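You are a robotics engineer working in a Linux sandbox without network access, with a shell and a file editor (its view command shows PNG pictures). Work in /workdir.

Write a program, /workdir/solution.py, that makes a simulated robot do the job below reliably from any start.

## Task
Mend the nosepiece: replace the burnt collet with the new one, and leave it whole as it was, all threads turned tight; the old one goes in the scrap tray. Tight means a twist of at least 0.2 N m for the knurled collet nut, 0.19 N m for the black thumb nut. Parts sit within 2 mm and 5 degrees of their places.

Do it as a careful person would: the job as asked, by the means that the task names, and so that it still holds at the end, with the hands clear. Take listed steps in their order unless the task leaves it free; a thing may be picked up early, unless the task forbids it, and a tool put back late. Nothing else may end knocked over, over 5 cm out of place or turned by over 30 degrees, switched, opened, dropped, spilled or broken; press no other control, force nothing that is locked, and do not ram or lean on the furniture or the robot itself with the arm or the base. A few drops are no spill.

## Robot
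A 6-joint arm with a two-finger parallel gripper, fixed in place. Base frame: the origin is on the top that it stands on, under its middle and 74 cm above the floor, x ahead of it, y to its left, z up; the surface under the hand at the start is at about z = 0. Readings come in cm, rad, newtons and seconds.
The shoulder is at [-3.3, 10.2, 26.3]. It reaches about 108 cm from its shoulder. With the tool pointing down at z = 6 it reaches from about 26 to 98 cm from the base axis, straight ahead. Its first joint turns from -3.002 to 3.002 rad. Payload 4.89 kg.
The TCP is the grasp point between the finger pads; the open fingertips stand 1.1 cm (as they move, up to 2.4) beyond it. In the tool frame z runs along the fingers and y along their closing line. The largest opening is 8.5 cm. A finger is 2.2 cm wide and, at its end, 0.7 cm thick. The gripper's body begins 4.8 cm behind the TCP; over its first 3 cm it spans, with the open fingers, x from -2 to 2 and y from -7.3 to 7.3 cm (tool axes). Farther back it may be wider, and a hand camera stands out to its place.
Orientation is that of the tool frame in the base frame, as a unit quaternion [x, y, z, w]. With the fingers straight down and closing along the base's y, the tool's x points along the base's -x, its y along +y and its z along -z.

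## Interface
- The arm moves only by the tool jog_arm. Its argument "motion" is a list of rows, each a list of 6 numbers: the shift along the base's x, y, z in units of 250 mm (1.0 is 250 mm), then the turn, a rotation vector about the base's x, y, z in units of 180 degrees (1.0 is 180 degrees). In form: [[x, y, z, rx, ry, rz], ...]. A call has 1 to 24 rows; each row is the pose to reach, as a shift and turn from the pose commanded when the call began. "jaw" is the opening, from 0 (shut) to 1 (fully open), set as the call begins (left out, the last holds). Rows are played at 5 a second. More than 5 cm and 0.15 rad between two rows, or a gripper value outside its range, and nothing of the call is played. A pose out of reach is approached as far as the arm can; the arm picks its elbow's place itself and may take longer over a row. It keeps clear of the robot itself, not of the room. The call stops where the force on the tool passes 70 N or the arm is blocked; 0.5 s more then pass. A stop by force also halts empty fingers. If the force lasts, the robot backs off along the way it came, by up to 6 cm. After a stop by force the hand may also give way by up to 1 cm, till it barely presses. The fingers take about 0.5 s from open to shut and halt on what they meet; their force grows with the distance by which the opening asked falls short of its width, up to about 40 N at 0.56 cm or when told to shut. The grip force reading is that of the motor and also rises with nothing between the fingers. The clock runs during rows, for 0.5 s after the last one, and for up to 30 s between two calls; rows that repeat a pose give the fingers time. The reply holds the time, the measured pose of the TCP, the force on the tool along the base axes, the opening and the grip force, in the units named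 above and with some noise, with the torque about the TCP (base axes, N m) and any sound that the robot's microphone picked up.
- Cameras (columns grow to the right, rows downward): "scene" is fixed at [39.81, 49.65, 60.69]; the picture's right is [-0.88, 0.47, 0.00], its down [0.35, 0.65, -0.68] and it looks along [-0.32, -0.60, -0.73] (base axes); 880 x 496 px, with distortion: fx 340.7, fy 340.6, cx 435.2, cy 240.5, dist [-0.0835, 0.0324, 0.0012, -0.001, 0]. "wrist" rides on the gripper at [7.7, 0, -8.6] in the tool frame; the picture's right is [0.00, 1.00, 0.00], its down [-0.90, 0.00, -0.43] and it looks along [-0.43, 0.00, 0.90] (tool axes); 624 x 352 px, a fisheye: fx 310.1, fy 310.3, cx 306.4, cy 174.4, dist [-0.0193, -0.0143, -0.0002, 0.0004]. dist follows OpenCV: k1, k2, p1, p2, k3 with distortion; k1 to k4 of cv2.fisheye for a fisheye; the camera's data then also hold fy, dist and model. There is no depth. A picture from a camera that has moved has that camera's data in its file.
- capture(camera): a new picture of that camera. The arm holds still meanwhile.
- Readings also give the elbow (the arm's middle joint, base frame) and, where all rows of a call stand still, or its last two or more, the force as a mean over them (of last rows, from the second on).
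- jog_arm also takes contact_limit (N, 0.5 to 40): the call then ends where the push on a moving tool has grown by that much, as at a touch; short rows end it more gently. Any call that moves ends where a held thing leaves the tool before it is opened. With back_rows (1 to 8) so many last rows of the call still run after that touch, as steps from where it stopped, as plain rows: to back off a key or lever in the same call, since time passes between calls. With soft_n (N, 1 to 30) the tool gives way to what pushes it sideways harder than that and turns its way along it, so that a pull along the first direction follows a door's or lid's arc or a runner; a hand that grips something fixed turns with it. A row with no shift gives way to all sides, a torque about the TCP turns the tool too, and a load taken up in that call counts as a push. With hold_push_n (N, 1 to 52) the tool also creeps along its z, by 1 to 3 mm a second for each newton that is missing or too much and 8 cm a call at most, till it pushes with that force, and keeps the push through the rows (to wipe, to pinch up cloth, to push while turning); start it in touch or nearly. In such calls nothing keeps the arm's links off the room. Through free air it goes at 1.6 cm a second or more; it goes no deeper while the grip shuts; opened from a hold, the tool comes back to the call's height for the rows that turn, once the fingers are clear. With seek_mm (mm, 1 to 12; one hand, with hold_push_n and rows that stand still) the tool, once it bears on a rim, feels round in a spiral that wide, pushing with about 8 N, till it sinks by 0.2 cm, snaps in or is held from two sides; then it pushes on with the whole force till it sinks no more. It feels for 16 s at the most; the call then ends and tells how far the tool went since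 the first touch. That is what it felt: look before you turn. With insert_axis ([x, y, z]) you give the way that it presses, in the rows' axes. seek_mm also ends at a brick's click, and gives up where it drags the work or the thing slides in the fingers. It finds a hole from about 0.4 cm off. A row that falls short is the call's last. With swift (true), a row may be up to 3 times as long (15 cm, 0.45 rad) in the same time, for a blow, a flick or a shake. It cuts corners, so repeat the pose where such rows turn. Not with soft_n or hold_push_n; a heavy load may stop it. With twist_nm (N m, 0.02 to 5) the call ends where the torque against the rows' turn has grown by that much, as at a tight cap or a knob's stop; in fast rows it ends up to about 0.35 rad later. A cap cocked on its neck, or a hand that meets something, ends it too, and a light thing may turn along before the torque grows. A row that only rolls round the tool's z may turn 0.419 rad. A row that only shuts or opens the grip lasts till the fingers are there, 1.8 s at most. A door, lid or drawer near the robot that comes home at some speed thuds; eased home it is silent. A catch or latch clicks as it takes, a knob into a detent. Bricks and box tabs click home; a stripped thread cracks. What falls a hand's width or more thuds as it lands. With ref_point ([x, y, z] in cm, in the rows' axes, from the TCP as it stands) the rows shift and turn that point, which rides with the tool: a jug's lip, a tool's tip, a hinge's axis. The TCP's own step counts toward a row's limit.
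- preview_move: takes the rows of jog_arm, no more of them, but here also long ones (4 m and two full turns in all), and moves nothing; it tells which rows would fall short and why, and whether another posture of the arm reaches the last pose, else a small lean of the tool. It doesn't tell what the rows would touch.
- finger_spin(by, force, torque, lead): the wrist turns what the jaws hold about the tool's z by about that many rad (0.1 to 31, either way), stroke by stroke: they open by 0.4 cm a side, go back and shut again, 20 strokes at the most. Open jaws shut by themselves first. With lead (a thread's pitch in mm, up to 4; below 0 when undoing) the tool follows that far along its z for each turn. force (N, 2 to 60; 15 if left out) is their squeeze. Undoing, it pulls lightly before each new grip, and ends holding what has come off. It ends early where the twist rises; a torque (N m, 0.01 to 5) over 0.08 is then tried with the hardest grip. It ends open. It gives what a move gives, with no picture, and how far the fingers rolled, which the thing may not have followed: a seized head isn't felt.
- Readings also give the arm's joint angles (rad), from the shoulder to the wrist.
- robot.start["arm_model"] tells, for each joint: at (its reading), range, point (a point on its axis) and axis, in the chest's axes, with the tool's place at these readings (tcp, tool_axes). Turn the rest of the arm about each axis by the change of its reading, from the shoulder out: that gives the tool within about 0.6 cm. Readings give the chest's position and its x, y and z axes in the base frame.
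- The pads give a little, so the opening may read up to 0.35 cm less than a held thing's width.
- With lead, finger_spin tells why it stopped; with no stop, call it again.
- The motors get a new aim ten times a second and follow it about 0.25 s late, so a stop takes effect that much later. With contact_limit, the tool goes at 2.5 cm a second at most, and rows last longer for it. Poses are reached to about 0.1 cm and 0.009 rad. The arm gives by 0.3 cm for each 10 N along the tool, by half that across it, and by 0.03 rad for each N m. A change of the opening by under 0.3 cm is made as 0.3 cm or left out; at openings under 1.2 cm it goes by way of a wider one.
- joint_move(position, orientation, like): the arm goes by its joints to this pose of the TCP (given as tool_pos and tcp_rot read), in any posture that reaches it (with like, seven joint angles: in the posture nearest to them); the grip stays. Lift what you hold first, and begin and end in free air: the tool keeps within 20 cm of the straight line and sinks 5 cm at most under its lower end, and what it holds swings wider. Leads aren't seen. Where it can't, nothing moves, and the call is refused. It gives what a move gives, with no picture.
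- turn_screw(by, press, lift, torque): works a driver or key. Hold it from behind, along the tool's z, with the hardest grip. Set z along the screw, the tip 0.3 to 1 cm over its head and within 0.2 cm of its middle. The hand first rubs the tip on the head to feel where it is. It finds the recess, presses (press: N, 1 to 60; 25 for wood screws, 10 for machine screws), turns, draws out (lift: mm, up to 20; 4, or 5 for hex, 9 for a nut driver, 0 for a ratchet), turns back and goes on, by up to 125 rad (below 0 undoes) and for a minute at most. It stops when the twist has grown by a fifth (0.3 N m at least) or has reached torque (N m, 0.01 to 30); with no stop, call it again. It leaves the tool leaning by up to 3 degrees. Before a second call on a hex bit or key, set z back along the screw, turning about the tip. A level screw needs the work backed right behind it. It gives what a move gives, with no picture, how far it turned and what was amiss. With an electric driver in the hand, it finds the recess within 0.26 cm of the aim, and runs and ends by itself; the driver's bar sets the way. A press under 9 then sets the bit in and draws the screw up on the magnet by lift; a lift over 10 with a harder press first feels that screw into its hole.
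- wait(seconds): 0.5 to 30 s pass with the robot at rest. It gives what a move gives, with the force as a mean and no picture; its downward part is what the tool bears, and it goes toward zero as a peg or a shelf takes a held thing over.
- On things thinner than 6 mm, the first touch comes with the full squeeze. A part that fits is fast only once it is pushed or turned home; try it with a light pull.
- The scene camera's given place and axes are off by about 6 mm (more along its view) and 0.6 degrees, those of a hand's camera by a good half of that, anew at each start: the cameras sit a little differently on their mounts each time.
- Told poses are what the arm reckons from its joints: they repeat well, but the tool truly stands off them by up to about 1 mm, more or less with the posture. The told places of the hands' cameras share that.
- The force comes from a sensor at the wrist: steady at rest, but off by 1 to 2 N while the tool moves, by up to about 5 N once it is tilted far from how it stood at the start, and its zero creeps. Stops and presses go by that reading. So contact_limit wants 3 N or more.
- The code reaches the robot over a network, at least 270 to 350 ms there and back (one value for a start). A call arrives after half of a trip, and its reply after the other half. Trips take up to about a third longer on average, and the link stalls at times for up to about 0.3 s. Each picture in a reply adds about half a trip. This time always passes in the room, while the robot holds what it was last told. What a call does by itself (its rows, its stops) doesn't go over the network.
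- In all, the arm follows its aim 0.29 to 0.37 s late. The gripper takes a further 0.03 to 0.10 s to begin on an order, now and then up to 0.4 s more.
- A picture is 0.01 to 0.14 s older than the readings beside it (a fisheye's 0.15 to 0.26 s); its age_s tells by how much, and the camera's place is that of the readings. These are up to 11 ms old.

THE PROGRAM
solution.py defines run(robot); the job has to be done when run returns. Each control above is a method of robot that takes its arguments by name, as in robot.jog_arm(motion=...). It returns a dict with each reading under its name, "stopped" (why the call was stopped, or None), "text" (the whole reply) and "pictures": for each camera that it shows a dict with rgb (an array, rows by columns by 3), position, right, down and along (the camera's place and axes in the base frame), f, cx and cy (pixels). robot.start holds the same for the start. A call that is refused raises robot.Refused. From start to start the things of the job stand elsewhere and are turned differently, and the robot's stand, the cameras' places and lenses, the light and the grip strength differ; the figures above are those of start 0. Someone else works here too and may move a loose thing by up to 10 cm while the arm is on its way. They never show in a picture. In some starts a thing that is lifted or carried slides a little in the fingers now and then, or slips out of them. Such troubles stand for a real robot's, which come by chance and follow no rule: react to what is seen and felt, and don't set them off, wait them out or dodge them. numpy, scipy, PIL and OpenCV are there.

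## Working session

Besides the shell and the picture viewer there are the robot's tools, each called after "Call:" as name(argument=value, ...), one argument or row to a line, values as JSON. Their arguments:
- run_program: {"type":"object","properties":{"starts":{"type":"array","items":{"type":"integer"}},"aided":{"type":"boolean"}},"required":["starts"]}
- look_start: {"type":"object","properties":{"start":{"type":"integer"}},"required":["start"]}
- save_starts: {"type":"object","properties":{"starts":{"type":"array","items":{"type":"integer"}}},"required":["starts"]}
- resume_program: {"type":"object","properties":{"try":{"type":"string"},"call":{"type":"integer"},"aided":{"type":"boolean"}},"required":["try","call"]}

Start 0 reads:
clock: 0.0
tool_pos: [33.65, 43.7, 36.61]
tcp_rot: [-0.001, 1.0, 0.001, 0.001]
contact_force: [0.0, 0.0, 0.0]
wrist_torque: [0.0, 0.0, 0.0]
gripper_width: 8.51
grip_force: 0.0
joint angles: [0.745, 0.035, 0.0, 1.74, 1.778, 1.571, 0.744]
elbow: [6.59, 1.5, 68.79]
chest position: [-0.01, -0.0, 26.3]
chest axes: [[1.0, 0.0, 0.0], [0.0, 1.0, 0.0], [0.0, 0.0, 1.0]]
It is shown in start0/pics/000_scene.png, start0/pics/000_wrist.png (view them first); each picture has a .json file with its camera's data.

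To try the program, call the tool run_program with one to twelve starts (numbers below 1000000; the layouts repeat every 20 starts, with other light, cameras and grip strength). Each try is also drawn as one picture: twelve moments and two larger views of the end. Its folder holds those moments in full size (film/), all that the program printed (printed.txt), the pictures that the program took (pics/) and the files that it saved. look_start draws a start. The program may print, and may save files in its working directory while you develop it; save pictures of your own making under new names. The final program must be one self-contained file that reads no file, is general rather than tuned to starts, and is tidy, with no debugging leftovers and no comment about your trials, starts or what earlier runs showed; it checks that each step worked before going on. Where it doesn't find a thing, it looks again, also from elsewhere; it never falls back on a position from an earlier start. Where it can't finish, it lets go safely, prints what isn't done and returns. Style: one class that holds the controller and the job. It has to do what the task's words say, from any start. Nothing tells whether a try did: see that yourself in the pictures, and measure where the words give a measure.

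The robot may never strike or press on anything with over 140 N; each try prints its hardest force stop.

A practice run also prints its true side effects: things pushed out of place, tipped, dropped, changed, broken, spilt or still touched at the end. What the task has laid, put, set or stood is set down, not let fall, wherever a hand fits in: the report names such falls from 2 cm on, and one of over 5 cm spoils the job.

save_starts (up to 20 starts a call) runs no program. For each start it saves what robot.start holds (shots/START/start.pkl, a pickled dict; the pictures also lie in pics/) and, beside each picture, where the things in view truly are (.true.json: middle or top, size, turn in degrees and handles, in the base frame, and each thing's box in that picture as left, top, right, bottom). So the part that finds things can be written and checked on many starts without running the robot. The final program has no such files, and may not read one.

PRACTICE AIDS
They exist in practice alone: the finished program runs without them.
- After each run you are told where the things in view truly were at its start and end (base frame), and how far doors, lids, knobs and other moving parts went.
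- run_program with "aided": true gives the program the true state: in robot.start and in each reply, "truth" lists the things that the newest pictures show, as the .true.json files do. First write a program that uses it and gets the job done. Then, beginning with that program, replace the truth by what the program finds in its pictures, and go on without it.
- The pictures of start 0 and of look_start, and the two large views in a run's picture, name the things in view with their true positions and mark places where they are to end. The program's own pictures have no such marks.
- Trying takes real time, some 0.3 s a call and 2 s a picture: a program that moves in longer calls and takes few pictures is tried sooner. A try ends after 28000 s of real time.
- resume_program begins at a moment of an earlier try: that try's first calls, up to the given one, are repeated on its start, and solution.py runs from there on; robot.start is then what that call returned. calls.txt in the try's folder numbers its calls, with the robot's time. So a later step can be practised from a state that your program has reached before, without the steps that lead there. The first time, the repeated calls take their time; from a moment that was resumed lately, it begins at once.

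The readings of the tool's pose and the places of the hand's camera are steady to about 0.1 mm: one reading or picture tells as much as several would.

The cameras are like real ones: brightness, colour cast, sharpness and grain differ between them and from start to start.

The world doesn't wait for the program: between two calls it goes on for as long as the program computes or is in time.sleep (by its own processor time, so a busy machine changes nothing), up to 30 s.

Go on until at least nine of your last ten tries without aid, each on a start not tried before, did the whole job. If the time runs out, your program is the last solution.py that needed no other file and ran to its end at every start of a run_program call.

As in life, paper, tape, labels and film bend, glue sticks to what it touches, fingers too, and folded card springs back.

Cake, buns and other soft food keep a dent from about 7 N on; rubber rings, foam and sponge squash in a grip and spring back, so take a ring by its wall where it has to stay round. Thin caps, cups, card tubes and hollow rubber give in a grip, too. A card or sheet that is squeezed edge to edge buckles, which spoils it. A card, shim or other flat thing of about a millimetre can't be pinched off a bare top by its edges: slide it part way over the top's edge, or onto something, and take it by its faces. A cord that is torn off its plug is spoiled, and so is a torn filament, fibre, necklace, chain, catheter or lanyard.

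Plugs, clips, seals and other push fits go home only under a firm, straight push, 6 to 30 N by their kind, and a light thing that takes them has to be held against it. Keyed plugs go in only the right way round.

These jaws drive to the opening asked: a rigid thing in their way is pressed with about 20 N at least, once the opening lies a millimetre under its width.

```bash
cd /workdir; ls -laR . | head -50; cat start0/pics/*.json; nproc; free -g; python3 -c "import cv2, scipy, numpy; print(cv2.__version__, scipy.__version__, numpy.__version__)"
```

```text
.:
total 16
drwxr-xr-x  4 agent agent 4096 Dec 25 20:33 .
drwxr-xr-x 22 root  root  4096 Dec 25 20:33 ..
drwxr-xr-x  2 agent agent 4096 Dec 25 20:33 pics
drwxr-xr-x  3 agent agent 4096 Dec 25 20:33 start0

./pics:
total 8
drwxr-xr-x 2 agent agent 4096 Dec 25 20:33 .
drwxr-xr-x 4 agent agent 4096 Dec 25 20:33 ..

./start0:
total 12
drwxr-xr-x 3 agent agent 4096 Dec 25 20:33 .
drwxr-xr-x 4 agent agent 4096 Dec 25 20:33 ..
drwxr-xr-x 2 agent agent 4096 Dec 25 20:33 pics

./start0/pics:
total 880
drwxr-xr-x 2 agent agent   4096 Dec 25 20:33 .
drwxr-xr-x 3 agent agent   4096 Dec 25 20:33 ..
-rw-r--r-- 1 agent agent    270 Jan  1  1970 000_scene.json
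-rw-r--r-- 1 agent agent 657467 Jan  1  1970 000_scene.png
-rw-r--r-- 1 agent agent    267 Jan  1  1970 000_wrist.json
-rw-r--r-- 1 agent agent 224135 Jan  1  1970 000_wrist.png
{"position": [39.81, 49.65, 60.69], "right": [-0.8812, 0.4727, 0.0], "down": [0.347, 0.6469, -0.679], "along": [-0.321, -0.5984, -0.7341], "f": 340.7, "cx": 435.2, "cy": 240.5, "fy": 340.6, "dist": [-0.0835, 0.0324, 0.0012, -0.001, 0], "model": "radial", "age_s": 0.102}{"position": [25.96, 43.63, 45.27], "right": [-0.0003, 1.0, 0.0006], "down": [0.9013, -0.0, 0.4333], "along": [0.4333, 0.0007, -0.9013], "f": 310.1, "cx": 306.4, "cy": 174.4, "fy": 310.3, "dist": [-0.0193, -0.0143, -0.0002, 0.0004], "model": "fisheye", "age_s": 0.24}2
               total        used        free      shared  buff/cache   available
Mem:               3           0           3           0           0           3
Swap:              0           0           0
4.12.0 1.16.1 2.3.5
```

View /workdir/start0/pics/000_scene.png

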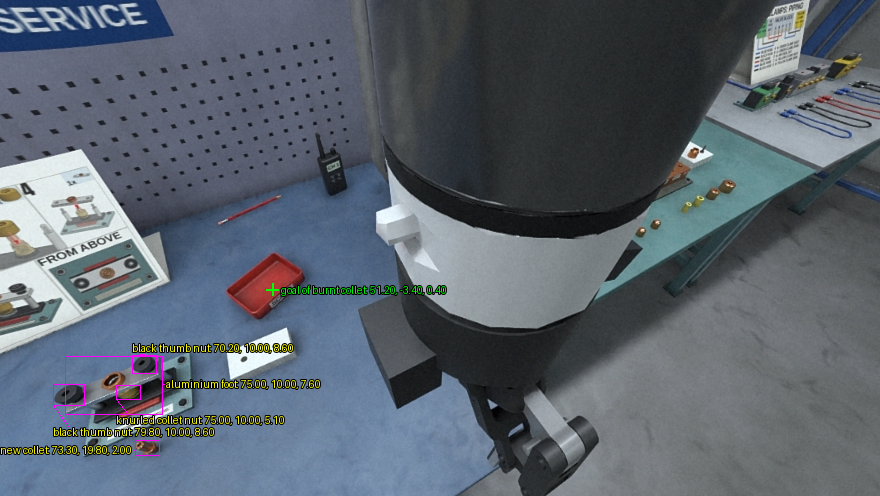

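View /workdir/start0/pics/000_wrist.png

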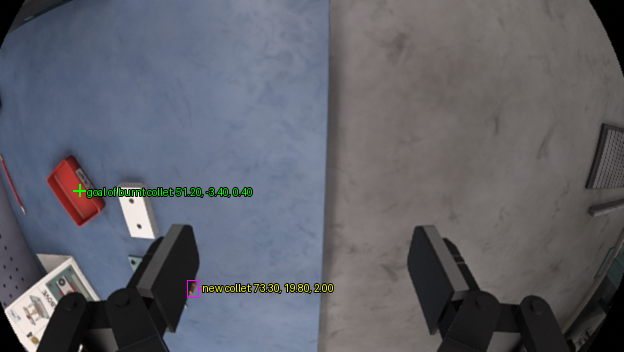

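Call:
save_starts(
  starts=[0,1,2,3,4,5,6,7,8,9,10,11,12,13,14,15,16,17,18,19],
)

```text
shots/0: start.pkl, pics/000_scene.true.json, pics/000_wrist.true.json
shots/1: start.pkl, pics/000_scene.true.json, pics/000_wrist.true.json
shots/2: start.pkl, pics/000_scene.true.json, pics/000_wrist.true.json
shots/3: start.pkl, pics/000_scene.true.json, pics/000_wrist.true.json
shots/4: start.pkl, pics/000_scene.true.json, pics/000_wrist.true.json
shots/5: start.pkl, pics/000_scene.true.json, pics/000_wrist.true.json
shots/6: start.pkl, pics/000_scene.true.json, pics/000_wrist.true.json
shots/7: start.pkl, pics/000_scene.true.json, pics/000_wrist.true.json
shots/8: start.pkl, pics/000_scene.true.json, pics/000_wrist.true.json
shots/9: start.pkl, pics/000_scene.true.json, pics/000_wrist.true.json
shots/10: start.pkl, pics/000_scene.true.json, pics/000_wrist.true.json
shots/11: start.pkl, pics/000_scene.true.json, pics/000_wrist.true.json
shots/12: start.pkl, pics/000_scene.true.json, pics/000_wrist.true.json
shots/13: start.pkl, pics/000_scene.true.json, pics/000_wrist.true.json
shots/14: start.pkl, pics/000_scene.true.json, pics/000_wrist.true.json
shots/15: start.pkl, pics/000_scene.true.json, pics/000_wrist.true.json
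shots/16: start.pkl, pics/000_scene.true.json, pics/000_wrist.true.json
shots/17: start.pkl, pics/000_scene.true.json, pics/000_wrist.true.json
shots/18: start.pkl, pics/000_scene.true.json, pics/000_wrist.true.json
shots/19: start.pkl, pics/000_scene.true.json, pics/000_wrist.true.json
```

Call:
look_start(
  start=1,
)

```text
clock: 0.0
tool_pos: [11.53, -46.14, 30.83]
tcp_rot: [0.001, 1.0, 0.0, 0.0]
contact_force: [0.0, 0.0, 0.0]
wrist_torque: [0.0, 0.0, 0.0]
gripper_width: 8.53
grip_force: 0.0
joint angles: [-1.744, -0.052, 0.0, 1.979, 1.927, 1.571, -1.744]
elbow: [7.09, 2.09, 68.69]
chest position: [0.01, -0.0, 26.29]
chest axes: [[1.0, 0.0, 0.0], [0.0, 1.0, 0.0], [0.0, 0.0, 1.0]]
pictures: runs/002_start1/pics/000_scene.png, runs/002_start1/pics/000_wrist.png
```

```bash
cd /workdir; cat shots/0/pics/000_scene.true.json; echo; cat shots/0/pics/000_wrist.true.json; echo; python3 -c "
import pickle
d=pickle.load(open('shots/0/start.pkl','rb'))
for k,v in d.items():
    if k=='pictures':
        for c,p in v.items():
            print(c,{a:(b if a!='rgb' else b.shape) for a,b in p.items()})
    else: print(k,repr(v))
"
```

```text
{"time_s": 0.0, "things": [{"name": "new collet", "centre": [73.3, 19.8, 2.0], "size": [1.7, 1.7, 4.0], "yaw": 127.0, "tilt": 0, "foot_top_z": [0.0, 4.0], "box": [135, 440, 159, 455]}, {"name": "aluminium foot", "centre": [75.0, 10.0, 7.6], "size": [12.0, 3.4, 1.9], "yaw": -180.0, "tilt": 0, "foot_top_z": [6.6, 8.5], "box": [65, 356, 162, 414]}, {"name": "knurled collet nut", "centre": [75.0, 10.0, 5.1], "size": [3.0, 3.0, 1.8], "yaw": -180.0, "tilt": 0, "foot_top_z": [4.2, 6.0], "box": [116, 385, 140, 399]}, {"name": "black thumb nut", "centre": [79.8, 10.0, 8.6], "size": [2.6, 2.6, 2.2], "yaw": -180.0, "tilt": 0, "foot_top_z": [7.5, 9.7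], "box": [53, 384, 84, 405]}, {"name": "black thumb nut", "centre": [70.2, 10.0, 8.6], "size": [2.6, 2.6, 2.2], "yaw": -180.0, "tilt": 0, "foot_top_z": [7.5, 9.7], "box": [132, 355, 156, 373]}, {"name": "gun scrap", "top": [51.2, -3.4, 0.4], "size": [12.4, 9.4], "yaw": -152.0}]}
{"time_s": 0.0, "things": [{"name": "new collet", "centre": [73.3, 19.8, 2.0], "size": [1.7, 1.7, 4.0], "yaw": 127.0, "tilt": 0, "foot_top_z": [0.0, 4.0], "box": [187, 280, 198, 297]}, {"name": "aluminium foot", "centre": [75.0, 10.0, 7.6], "size": [12.0, 3.4, 1.9], "yaw": -180.0, "tilt": 0, "foot_top_z": [6.6, 8.5]}, {"name": "knurled collet nut", "centre": [75.0, 10.0, 5.1], "size": [3.0, 3.0, 1.8], "yaw": -180.0, "tilt": 0, "foot_top_z": [4.2, 6.0]}, {"name": "black thumb nut", "centre": [79.8, 10.0, 8.6], "size": [2.6, 2.6, 2.2], "yaw": -180.0, "tilt": 0, "foot_top_z": [7.5, 9.7]}, {"name": "black thumb nut", "centre": [70.2, 10.0, 8.6], "size": [2.6, 2.6, 2.2], "yaw": -180.0, "tilt": 0, "foot_top_z": [7.5, 9.7]}, {"name": "gun scrap", "top": [51.2, -3.4, 0.4], "size": [12.4, 9.4], "yaw": -152.0}]}
stopped None
text 'clock: 0.0\ntool_pos: [33.65, 43.7, 36.61]\ntcp_rot: [-0.001, 1.0, 0.001, 0.001]\ncontact_force: [0.0, 0.0, 0.0]\nwrist_torque: [0.0, 0.0, 0.0]\ngripper_width: 8.51\ngrip_force: 0.0\njoint angles: [0.745, 0.035, 0.0, 1.74, 1.778, 1.571, 0.744]\nelbow: [6.59, 1.5, 68.79]\nchest position: [-0.01, -0.0, 26.3]\nchest axes: [[1.0, 0.0, 0.0], [0.0, 1.0, 0.0], [0.0, 0.0, 1.0]]'
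clock 0.0
tool_pos [33.65, 43.7, 36.61]
tcp_rot [-0.001, 1.0, 0.001, 0.001]
contact_force [0.0, 0.0, 0.0]
wrist_torque [0.0, 0.0, 0.0]
gripper_width 8.51
grip_force 0.0
joint angles [0.745, 0.035, 0.0, 1.74, 1.778, 1.571, 0.744]
elbow [6.59, 1.5, 68.79]
chest position [-0.01, -0.0, 26.3]
chest axes [[1.0, 0.0, 0.0], [0.0, 1.0, 0.0], [0.0, 0.0, 1.0]]
scene {'position': array([39.81, 49.65, 60.69]), 'right': array([-0.8812,  0.4727,  0.    ]), 'down': array([ 0.347 ,  0.6469, -0.679 ]), 'along': array([-0.321 , -0.5984, -0.7341]), 'f': 340.7, 'cx': 435.2, 'cy': 240.5, 'fy': 340.6, 'dist': array([-0.0835,  0.0324,  0.0012, -0.001 ,  0.    ]), 'model': 'radial', 'age_s': 0.102, 'rgb': (496, 880, 3)}
wrist {'position': array([25.96, 43.63, 45.27]), 'right': array([-3.e-04,  1.e+00,  6.e-04]), 'down': array([ 0.9013, -0.    ,  0.4333]), 'along': array([ 4.333e-01,  7.000e-04, -9.013e-01]), 'f': 310.1, 'cx': 306.4, 'cy': 174.4, 'fy': 310.3, 'dist': array([-0.0193, -0.0143, -0.0002,  0.0004]), 'model': 'fisheye', 'age_s': 0.24, 'rgb': (352, 624, 3)}
arm_model {'at': [0.74438, 0.03508, 0.0, 1.74062, 1.77832, 1.57062, 0.74281], 'range': [[-2.96706, 2.96706], [-1.65806, 1.95477], [0.0, 0.0], [0.03491, 2.86234], [-1.15192, 4.76475], [-2.96706, 2.96706], [-3.05433, 3.05433]], 'point': [[6.0, 0.0, 0.0], [-3.35, 10.15, 0.0], [-3.35, 10.15, 0.0], [6.62, 1.53, 42.48], [34.85, 27.53, 34.5], [26.25, 36.87, 34.5], [33.62, 43.67, 24.52]], 'axis': [[0.0, 0.0, 1.0], [-0.6776, 0.7355, 0.0], [0.0, 0.0, 0.0], [-0.6776, 0.7355, 0.0], [0.6776, -0.7355, 0.0], [-0.7355, -0.6776, -0.0026], [0.0018, 0.0019, -1.0]], 'slides': [False, False, False, False, False, False, False], 'tcp': [33.64, 43.69, 10.32], 'tool_axes': [[-1.0, -0.0017, -0.0018], [-0.0017, 1.0, 0.0018], [0.0018, 0.0019, -1.0]]}
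```

View /workdir/runs/002_start1/pics/000_scene.png

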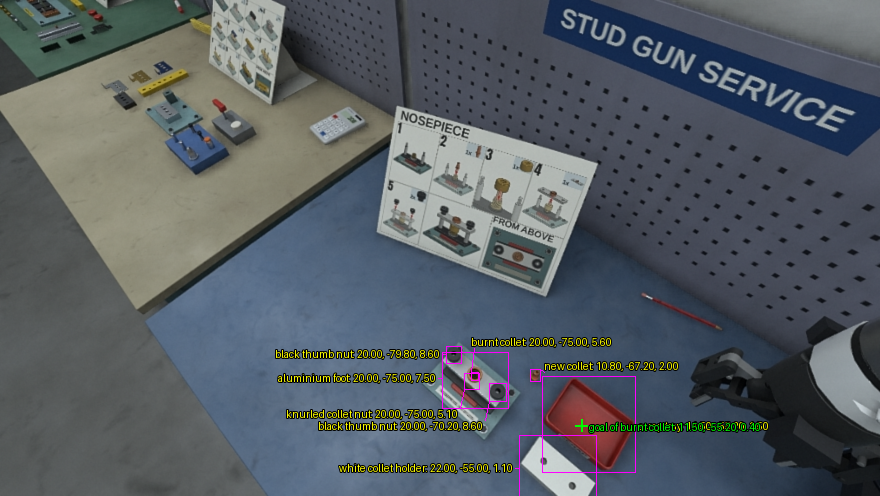

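```bash
cd /workdir; python3 -c "
import pickle,json,numpy as np
for s in range(20):
    d=pickle.load(open(f'shots/{s}/start.pkl','rb'))
    print('---',s,'tool',d['tool_pos'],d['tcp_rot'],'q',d['joint angles'],'cam',d['pictures']['scene']['position'],d['pictures']['scene']['along'], d['pictures']['scene']['f'], d['pictures']['wrist']['f'])
    seen={}
    for c in ['scene','wrist']:
        for t in json.load(open(f'shots/{s}/pics/000_{c}.true.json'))['things']:
            k=(t['name'],tuple(t.get('centre',t.get('top'))))
            seen.setdefault(k,[t,[]])
            if 'box' in t: seen[k][1].append(c[0])
    for k,(t,c) in sorted(seen.items()):
        if k[0] in ('black thumb nut','knurled collet nut') and s>1: continue
        print('   ',k,t['size'],t['yaw'],t.get('tilt'),t.get('foot_top_z'),c)
"
```

```text
--- 0 tool [33.65, 43.7, 36.61] [-0.001, 1.0, 0.001, 0.001] q [0.745, 0.035, 0.0, 1.74, 1.778, 1.571, 0.744] cam [39.81 49.65 60.69] [-0.321  -0.5984 -0.7341] 340.7 310.1
    ('aluminium foot', (75.0, 10.0, 7.6)) [12.0, 3.4, 1.9] -180.0 0 [6.6, 8.5] ['s']
    ('black thumb nut', (70.2, 10.0, 8.6)) [2.6, 2.6, 2.2] -180.0 0 [7.5, 9.7] ['s']
    ('black thumb nut', (79.8, 10.0, 8.6)) [2.6, 2.6, 2.2] -180.0 0 [7.5, 9.7] ['s']
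    ('gun scrap', (51.2, -3.4, 0.4)) [12.4, 9.4] -152.0 None None []
    ('knurled collet nut', (75.0, 10.0, 5.1)) [3.0, 3.0, 1.8] -180.0 0 [4.2, 6.0] ['s']
    ('new collet', (73.3, 19.8, 2.0)) [1.7, 1.7, 4.0] 127.0 0 [0.0, 4.0] ['s', 'w']
--- 1 tool [11.53, -46.14, 30.83] [0.001, 1.0, 0.0, 0.0] q [-1.744, -0.052, 0.0, 1.979, 1.927, 1.571, -1.744] cam [ 39.74 -65.23  76.65] [-0.4371 -0.398  -0.8066] 396.0 310.1
    ('aluminium foot', (20.0, -75.0, 7.5)) [12.0, 3.4, 1.9] 90.0 0 [6.6, 8.5] ['s', 'w']
    ('black thumb nut', (20.0, -79.8, 8.6)) [2.6, 2.6, 2.2] 90.0 0 [7.5, 9.7] ['s', 'w']
    ('black thumb nut', (20.0, -70.2, 8.6)) [2.6, 2.6, 2.2] 90.0 0 [7.5, 9.7] ['s', 'w']
    ('burnt collet', (20.0, -75.0, 5.6)) [1.7, 1.7, 4.0] 90.0 0 [3.6, 7.6] ['s']
    ('gun scrap', (11.5, -55.2, 0.4)) [12.4, 9.4] 91.0 None None []
    ('knurled collet nut', (20.0, -75.0, 5.1)) [3.0, 3.0, 1.8] 90.0 0 [4.2, 6.0] ['s', 'w']
    ('new collet', (10.8, -67.2, 2.0)) [1.7, 1.7, 4.0] -130.0 0 [0.0, 4.0] ['s', 'w']
    ('scrap tray', (11.5, -55.2, 1.5)) [13.0, 10.0, 3.0] 91.0 0 [0.0, 3.0] ['s', 'w']
    ('two-way radio', (-19.0, -28.0, 9.2)) [5.8, 3.4, 18.5] 102.0 0 [0.0, 18.5] ['w']
    ('white collet holder', (22.0, -55.0, 1.1)) [11.0, 5.6, 2.2] 90.0 0 [0.0, 2.2] ['s', 'w']
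--- 2 tool [62.68, 4.35, 34.49] [0.001, 1.0, 0.0, 0.0] q [-0.161, 0.169, 0.0, 1.646, 1.817, 1.571, -0.161] cam [ 22.47 -64.8   60.84] [ 0.8082  0.335  -0.4843] 328.7 310.1
    ('aluminium foot', (80.0, -5.0, 7.6)) [12.0, 3.4, 1.9] 0.0 0 [6.6, 8.5] ['s', 'w']
    ('gun scrap', (96.3, 14.7, 0.4)) [12.4, 9.4] -9.0 None None []
    ('leaflet', (57.1, 20.2, 13.3)) [42.0, 19.3, 26.5] -6.0 0 [0.0, 26.5] ['s', 'w']
    ('new collet', (64.0, 4.5, 2.0)) [1.7, 1.7, 4.0] -108.0 0 [0.0, 4.0] ['s', 'w']
--- 3 tool [47.4, 27.87, 27.98] [0.0, 1.0, 0.0, 0.0] q [0.321, 0.059, 0.0, 1.946, 2.005, 1.571, 0.321] cam [40.3  64.56 60.88] [ 0.5069 -0.754  -0.4177] 419.3 310.1
    ('aluminium foot', (75.0, 5.0, 7.6)) [12.0, 3.4, 1.9] -180.0 0 [6.6, 8.5] ['s']
    ('gun scrap', (58.2, -14.5, 0.4)) [12.4, 9.4] -165.0 None None []
    ('new collet', (75.3, 15.3, 2.0)) [1.7, 1.7, 4.0] -63.0 0 [0.0, 4.0] ['s', 'w']
    ('white collet holder', (55.0, 7.0, 1.1)) [11.0, 5.6, 2.2] 180.0 0 [0.0, 2.2] ['s', 'w']
--- 4 tool [52.16, 19.13, 29.35] [0.0, 1.0, 0.0, 0.0] q [0.122, 0.047, 0.0, 1.922, 1.969, 1.571, 0.122] cam [40.36 64.86 60.68] [ 0.6066 -0.239  -0.7583] 350.6 310.1
    ('aluminium foot', (75.0, -5.0, 7.6)) [12.0, 3.4, 1.9] -180.0 0 [6.6, 8.5] ['s', 'w']
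    ('gun scrap', (62.3, -17.9, 0.4)) [12.4, 9.4] 146.0 None None []
    ('new collet', (57.5, 4.4, 2.0)) [1.7, 1.7, 4.0] 78.0 0 [0.0, 4.0] ['s', 'w']
    ('white collet holder', (55.0, -3.0, 1.1)) [11.0, 5.6, 2.2] 180.0 0 [0.0, 2.2] ['s', 'w']
--- 5 tool [49.54, 25.86, 37.5] [0.0, 1.0, 0.0, 0.0] q [0.269, 0.007, 0.0, 1.747, 1.752, 1.571, 0.267] cam [ 5.44 49.73 76.84] [ 0.7449 -0.4541 -0.4888] 355.3 310.1
    ('aluminium foot', (75.0, -5.0, 7.6)) [12.0, 3.4, 1.9] -180.0 0 [6.6, 8.5] ['s', 'w']
    ('gun scrap', (50.7, -19.9, 0.4)) [12.4, 9.4] -170.0 None None []
    ('new collet', (57.5, 8.7, 2.0)) [1.7, 1.7, 4.0] 68.0 0 [0.0, 4.0] ['s', 'w']
--- 6 tool [48.15, -19.88, 30.75] [0.0, 1.0, 0.0, 0.0] q [-0.733, -0.047, 0.0, 1.979, 1.93, 1.573, -0.733] cam [ 5.43 49.78 76.8 ] [ 0.7455 -0.3803 -0.5473] 365.8 310.1
    ('aluminium foot', (75.0, 0.0, 7.6)) [12.0, 3.4, 1.9] -180.0 0 [6.6, 8.5] ['s', 'w']
    ('gun scrap', (53.8, -5.7, 0.4)) [12.4, 9.4] 176.0 None None []
    ('new collet', (58.8, 15.1, 0.8)) [1.7, 1.7, 4.0] 167.0 97 [-0.4, 2.0] ['s', 'w']
    ('pencil', (51.0, -42.0, 0.4)) [17.2, 0.8, 0.8] -168.0 0 [0.0, 0.8] ['s', 'w']
    ('scrap tray', (53.8, -5.7, 1.5)) [13.0, 10.0, 3.0] 176.0 0 [0.0, 3.0] ['s', 'w']
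    ('two-way radio', (28.0, -39.0, 9.3)) [5.8, 3.4, 18.5] -168.0 0 [0.0, 18.5] ['w']
    ('white collet holder', (58.0, 7.0, 1.1)) [11.0, 5.6, 2.2] 165.0 0 [0.0, 2.2] ['s', 'w']
--- 7 tool [38.56, 50.51, 27.92] [0.002, 1.0, -0.001, -0.001] q [0.773, 0.295, 0.0, 1.663, 1.957, 1.571, 0.775] cam [ 5.24 49.51 60.93] [ 0.4215 -0.8421 -0.3364] 292.1 310.1
    ('aluminium foot', (75.0, 10.0, 7.6)) [12.0, 3.4, 1.9] -180.0 0 [6.6, 8.5] ['s']
    ('gun scrap', (55.0, 0.3, 0.4)) [12.4, 9.4] -1.0 None None []
    ('new collet', (80.5, 23.0, 2.0)) [1.7, 1.7, 4.0] 122.0 0 [0.0, 4.0] ['s']
--- 8 tool [48.05, 6.93, 35.65] [-0.001, 1.0, 0.0, -0.001] q [-0.157, -0.185, 0.0, 1.967, 1.778, 1.571, -0.161] cam [40.41 64.73 60.81] [ 0.6957 -0.4697 -0.5435] 374.7 310.1
    ('aluminium foot', (75.0, -10.0, 7.6)) [12.0, 3.4, 1.9] -180.0 0 [6.6, 8.5] ['s', 'w']
    ('gun scrap', (54.9, -23.6, 0.4)) [12.4, 9.4] 175.0 None None []
    ('new collet', (89.3, -15.4, 2.0)) [1.7, 1.7, 4.0] -151.0 0 [0.0, 4.0] ['s']
    ('white collet holder', (55.0, -8.0, 1.1)) [11.0, 5.6, 2.2] -180.0 0 [0.0, 2.2] ['s', 'w']
--- 9 tool [51.57, 4.21, 32.99] [-0.001, 1.0, 0.0, 0.0] q [-0.206, -0.087, 0.0, 1.955, 1.866, 1.571, -0.206] cam [ 5.17 64.47 60.95] [ 0.2802 -0.915  -0.2904] 435.2 310.1
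    ('aluminium foot', (75.0, 0.0, 7.6)) [12.0, 3.4, 1.9] -180.0 0 [6.6, 8.5] ['s', 'w']
    ('gun scrap', (50.0, -9.3, 0.4)) [12.4, 9.4] -178.0 None None []
    ('new collet', (68.1, 16.1, 2.0)) [1.7, 1.7, 4.0] -130.0 0 [0.0, 4.0] ['s', 'w']
    ('scrap tray', (50.0, -9.3, 1.5)) [13.0, 10.0, 3.0] -178.0 0 [0.0, 3.0] ['s', 'w']
    ('white collet holder', (55.0, 2.0, 1.1)) [11.0, 5.6, 2.2] -180.0 0 [0.0, 2.2] ['s', 'w']
--- 10 tool [47.47, 3.75, 31.96] [0.0, 1.0, 0.0, 0.0] q [-0.237, -0.187, 0.0, 2.066, 1.88, 1.571, -0.239] cam [ 5.38 64.71 76.78] [ 0.648  -0.4931 -0.5805] 404.3 310.1
    ('aluminium foot', (75.0, 0.0, 7.6)) [12.0, 3.4, 1.9] -180.0 0 [6.6, 8.5] ['s', 'w']
    ('gun scrap', (52.4, -10.7, 0.4)) [12.4, 9.4] -152.0 None None []
    ('new collet', (70.8, -15.1, 2.0)) [1.7, 1.7, 4.0] 178.0 0 [0.0, 4.0] ['s']
    ('scrap tray', (52.4, -10.7, 1.5)) [13.0, 10.0, 3.0] -152.0 0 [0.0, 3.0] ['s', 'w']
    ('white collet holder', (55.0, 2.0, 1.1)) [11.0, 5.6, 2.2] -180.0 0 [0.0, 2.2] ['s', 'w']
--- 11 tool [31.75, -35.22, 31.2] [0.0, 1.0, 0.0, 0.0] q [-1.251, -0.127, 0.0, 2.039, 1.909, 1.571, -1.251] cam [21.91 64.54 76.78] [-0.1477 -0.7892 -0.5961] 411.2 310.1
    ('aluminium foot', (75.0, 0.0, 7.6)) [12.0, 3.4, 1.9] -180.0 0 [6.6, 8.5] ['s']
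    ('gun scrap', (60.5, -18.2, 0.4)) [12.4, 9.4] -178.0 None None []
    ('new collet', (71.4, -5.8, 2.0)) [1.7, 1.7, 4.0] 115.0 0 [0.0, 4.0] ['s']
    ('pencil', (51.0, -42.0, 0.4)) [17.2, 0.8, 0.8] -168.0 0 [0.0, 0.8] ['s', 'w']
    ('two-way radio', (28.0, -39.0, 9.3)) [5.8, 3.4, 18.5] -168.0 0 [0.0, 18.5] ['s', 'w']
--- 12 tool [9.5, -46.99, 35.22] [0.001, 1.0, 0.0, 0.0] q [-1.785, -0.068, 0.0, 1.878, 1.81, 1.571, -1.784] cam [ 39.89 -50.21  76.58] [-0.1801 -0.3547 -0.9175] 342.0 310.1
    ('aluminium foot', (20.0, -75.0, 7.5)) [12.0, 3.4, 1.9] 90.0 0 [6.6, 8.5] ['s', 'w']
    ('gun scrap', (6.3, -58.5, 0.4)) [12.4, 9.4] 83.0 None None []
    ('new collet', (31.6, -78.2, 2.0)) [1.7, 1.7, 4.0] -111.0 0 [0.0, 4.0] ['s', 'w']
    ('scrap tray', (6.3, -58.5, 1.5)) [13.0, 10.0, 3.0] 83.0 0 [0.0, 3.0] ['s', 'w']
    ('two-way radio', (-19.0, -28.0, 9.2)) [5.8, 3.4, 18.5] 102.0 0 [0.0, 18.5] ['s', 'w']
    ('white collet holder', (22.0, -55.0, 1.1)) [11.0, 5.6, 2.2] 90.0 0 [0.0, 2.2] ['s', 'w']
--- 13 tool [59.93, -10.76, 33.43] [0.0, 1.0, 0.0, 0.0] q [-0.443, 0.133, 0.0, 1.717, 1.85, 1.571, -0.443] cam [ 22.48 -65.01  76.79] [ 0.8198 -0.0229 -0.5722] 351.3 310.1
    ('aluminium foot', (80.0, -5.0, 7.6)) [12.0, 3.4, 1.9] 0.0 0 [6.6, 8.5] ['s', 'w']
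    ('gun scrap', (95.7, 8.8, 0.4)) [12.4, 9.4] -7.0 None None []
    ('leaflet', (60.8, 19.1, 13.3)) [42.0, 19.3, 26.5] -8.0 0 [0.0, 26.5] ['s', 'w']
    ('new collet', (65.8, -0.2, 2.0)) [1.7, 1.7, 4.0] 90.0 0 [0.0, 4.0] ['s', 'w']
--- 14 tool [39.45, -38.72, 28.23] [0.0, 1.0, 0.001, 0.0] q [-1.124, 0.087, 0.0, 1.908, 1.995, 1.571, -1.124] cam [23.01 64.3  60.76] [ 0.7908 -0.5444 -0.2795] 353.1 310.1
    ('aluminium foot', (75.0, 0.0, 7.6)) [12.0, 3.4, 1.9] -180.0 0 [6.6, 8.5] ['s']
    ('gun scrap', (53.7, -13.8, 0.4)) [12.4, 9.4] -175.0 None None []
    ('new collet', (55.0, 16.6, 2.0)) [1.7, 1.7, 4.0] 110.0 0 [0.0, 4.0] ['s', 'w']
    ('pencil', (51.0, -42.0, 0.4)) [17.2, 0.8, 0.8] -168.0 0 [0.0, 0.8] ['s', 'w']
    ('scrap tray', (53.7, -13.8, 1.5)) [13.0, 10.0, 3.0] -175.0 0 [0.0, 3.0] ['s', 'w']
    ('two-way radio', (28.0, -39.0, 9.3)) [5.8, 3.4, 18.5] -168.0 0 [0.0, 18.5] ['s', 'w']
--- 15 tool [40.94, 18.21, 34.27] [0.0, 1.0, 0.0, 0.0] q [0.133, -0.265, 0.0, 2.063, 1.798, 1.571, 0.133] cam [ 5.49 50.08 76.81] [ 0.8357  0.1275 -0.5342] 337.9 310.1
    ('aluminium foot', (75.0, 10.0, 7.6)) [12.0, 3.4, 1.9] -180.0 0 [6.6, 8.5] ['s', 'w']
    ('gun scrap', (50.6, -1.4, 0.4)) [12.4, 9.4] -151.0 None None []
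    ('new collet', (62.9, 14.2, 2.0)) [1.7, 1.7, 4.0] -145.0 0 [0.0, 4.0] ['s', 'w']
    ('scrap tray', (50.6, -1.4, 1.5)) [13.0, 10.0, 3.0] -151.0 0 [0.0, 3.0] ['s', 'w']
    ('white collet holder', (55.0, 12.0, 1.1)) [11.0, 5.6, 2.2] 180.0 0 [0.0, 2.2] ['s', 'w']
--- 16 tool [43.59, -25.3, 35.18] [0.0, 1.0, 0.0, -0.001] q [-0.892, -0.113, 0.0, 1.92, 1.805, 1.573, -0.892] cam [22.42 49.62 60.95] [ 0.7082 -0.6429 -0.2916] 328.0 310.1
    ('aluminium foot', (75.0, 5.0, 7.6)) [12.0, 3.4, 1.9] -180.0 0 [6.6, 8.5] ['s', 'w']
    ('gun scrap', (51.6, -10.8, 0.4)) [12.4, 9.4] -162.0 None None []
    ('new collet', (76.8, 11.6, 2.0)) [1.7, 1.7, 4.0] 18.0 0 [0.0, 4.0] ['s']
    ('pencil', (51.0, -37.0, 0.4)) [17.2, 0.8, 0.8] -168.0 0 [0.0, 0.8] ['s', 'w']
    ('scrap tray', (51.6, -10.8, 1.5)) [13.0, 10.0, 3.0] -162.0 0 [0.0, 3.0] ['s', 'w']
    ('two-way radio', (28.0, -34.0, 9.3)) [5.8, 3.4, 18.5] -168.0 0 [0.0, 18.5] ['s', 'w']
--- 17 tool [20.49, -38.76, 36.83] [0.0, 1.0, 0.0, 0.0] q [-1.543, -0.223, 0.0, 1.967, 1.742, 1.571, -1.543] cam [ 39.71 -65.06  76.62] [-0.5035 -0.0991 -0.8583] 428.9 310.1
    ('aluminium foot', (20.0, -75.0, 7.5)) [12.0, 3.4, 1.9] 90.0 0 [6.6, 8.5] ['s', 'w']
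    ('burnt collet', (20.0, -75.0, 5.6)) [1.7, 1.7, 4.0] 90.0 0 [3.6, 7.6] ['s']
    ('gun scrap', (4.5, -58.8, 0.4)) [12.4, 9.4] 61.0 None None []
    ('new collet', (29.1, -58.5, 2.0)) [1.7, 1.7, 4.0] -82.0 0 [0.0, 4.0] ['s', 'w']
    ('scrap tray', (4.5, -58.8, 1.5)) [13.0, 10.0, 3.0] 61.0 0 [0.0, 3.0] ['s', 'w']
    ('white collet holder', (22.0, -55.0, 1.1)) [11.0, 5.6, 2.2] 90.0 0 [0.0, 2.2] ['s', 'w']
--- 18 tool [51.78, 31.66, 32.7] [0.0, 1.0, 0.0, 0.0] q [0.363, 0.154, 0.0, 1.71, 1.866, 1.571, 0.361] cam [ 5.22 49.53 60.86] [ 0.371  -0.8103 -0.4537] 428.5 310.1
    ('aluminium foot', (75.0, 0.0, 7.6)) [12.0, 3.4, 1.9] -180.0 0 [6.6, 8.5] ['s', 'w']
    ('gun scrap', (52.0, -14.3, 0.4)) [12.4, 9.4] -163.0 None None []
    ('new collet', (66.4, 19.3, 2.0)) [1.7, 1.7, 4.0] 167.0 0 [0.0, 4.0] ['s', 'w']
    ('white collet holder', (55.0, 2.0, 1.1)) [11.0, 5.6, 2.2] 180.0 0 [0.0, 2.2] ['s', 'w']
--- 19 tool [35.87, 44.96, 27.47] [-0.001, 1.0, 0.0, 0.0] q [0.733, 0.161, 0.0, 1.847, 2.007, 1.571, 0.731] cam [39.86 64.71 76.63] [-0.2379 -0.4918 -0.8376] 367.8 310.1
    ('aluminium foot', (75.0, 10.0, 7.6)) [12.0, 3.4, 1.9] -180.0 0 [6.6, 8.5] ['s']
    ('gun scrap', (51.1, -1.3, 0.4)) [12.4, 9.4] 154.0 None None []
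    ('new collet', (81.8, 25.7, 2.0)) [1.7, 1.7, 4.0] 18.0 0 [0.0, 4.0] ['s', 'w']
```

```bash
cd /workdir; mkdir -p viz; python3 -c "
import cv2,numpy as np
for g in range(2):
  for cam,w,h in (('scene',660,372),):
    ims=[cv2.resize(cv2.imread(f'shots/{s}/pics/000_{cam}.png'),(w,h),interpolation=cv2.INTER_AREA) for s in range(g*10,g*10+10)]
    for i,im in enumerate(ims): cv2.putText(im,str(g*10+i),(5,25),0,1,(0,255,255),2)
    ims+= [ims[0]*0]*2
    cv2.imwrite(f'viz/{cam}{g}.png',np.vstack([np.hstack(ims[i*3:i*3+3]) for i in range(4)]))
"
```

```text
(no output)
```

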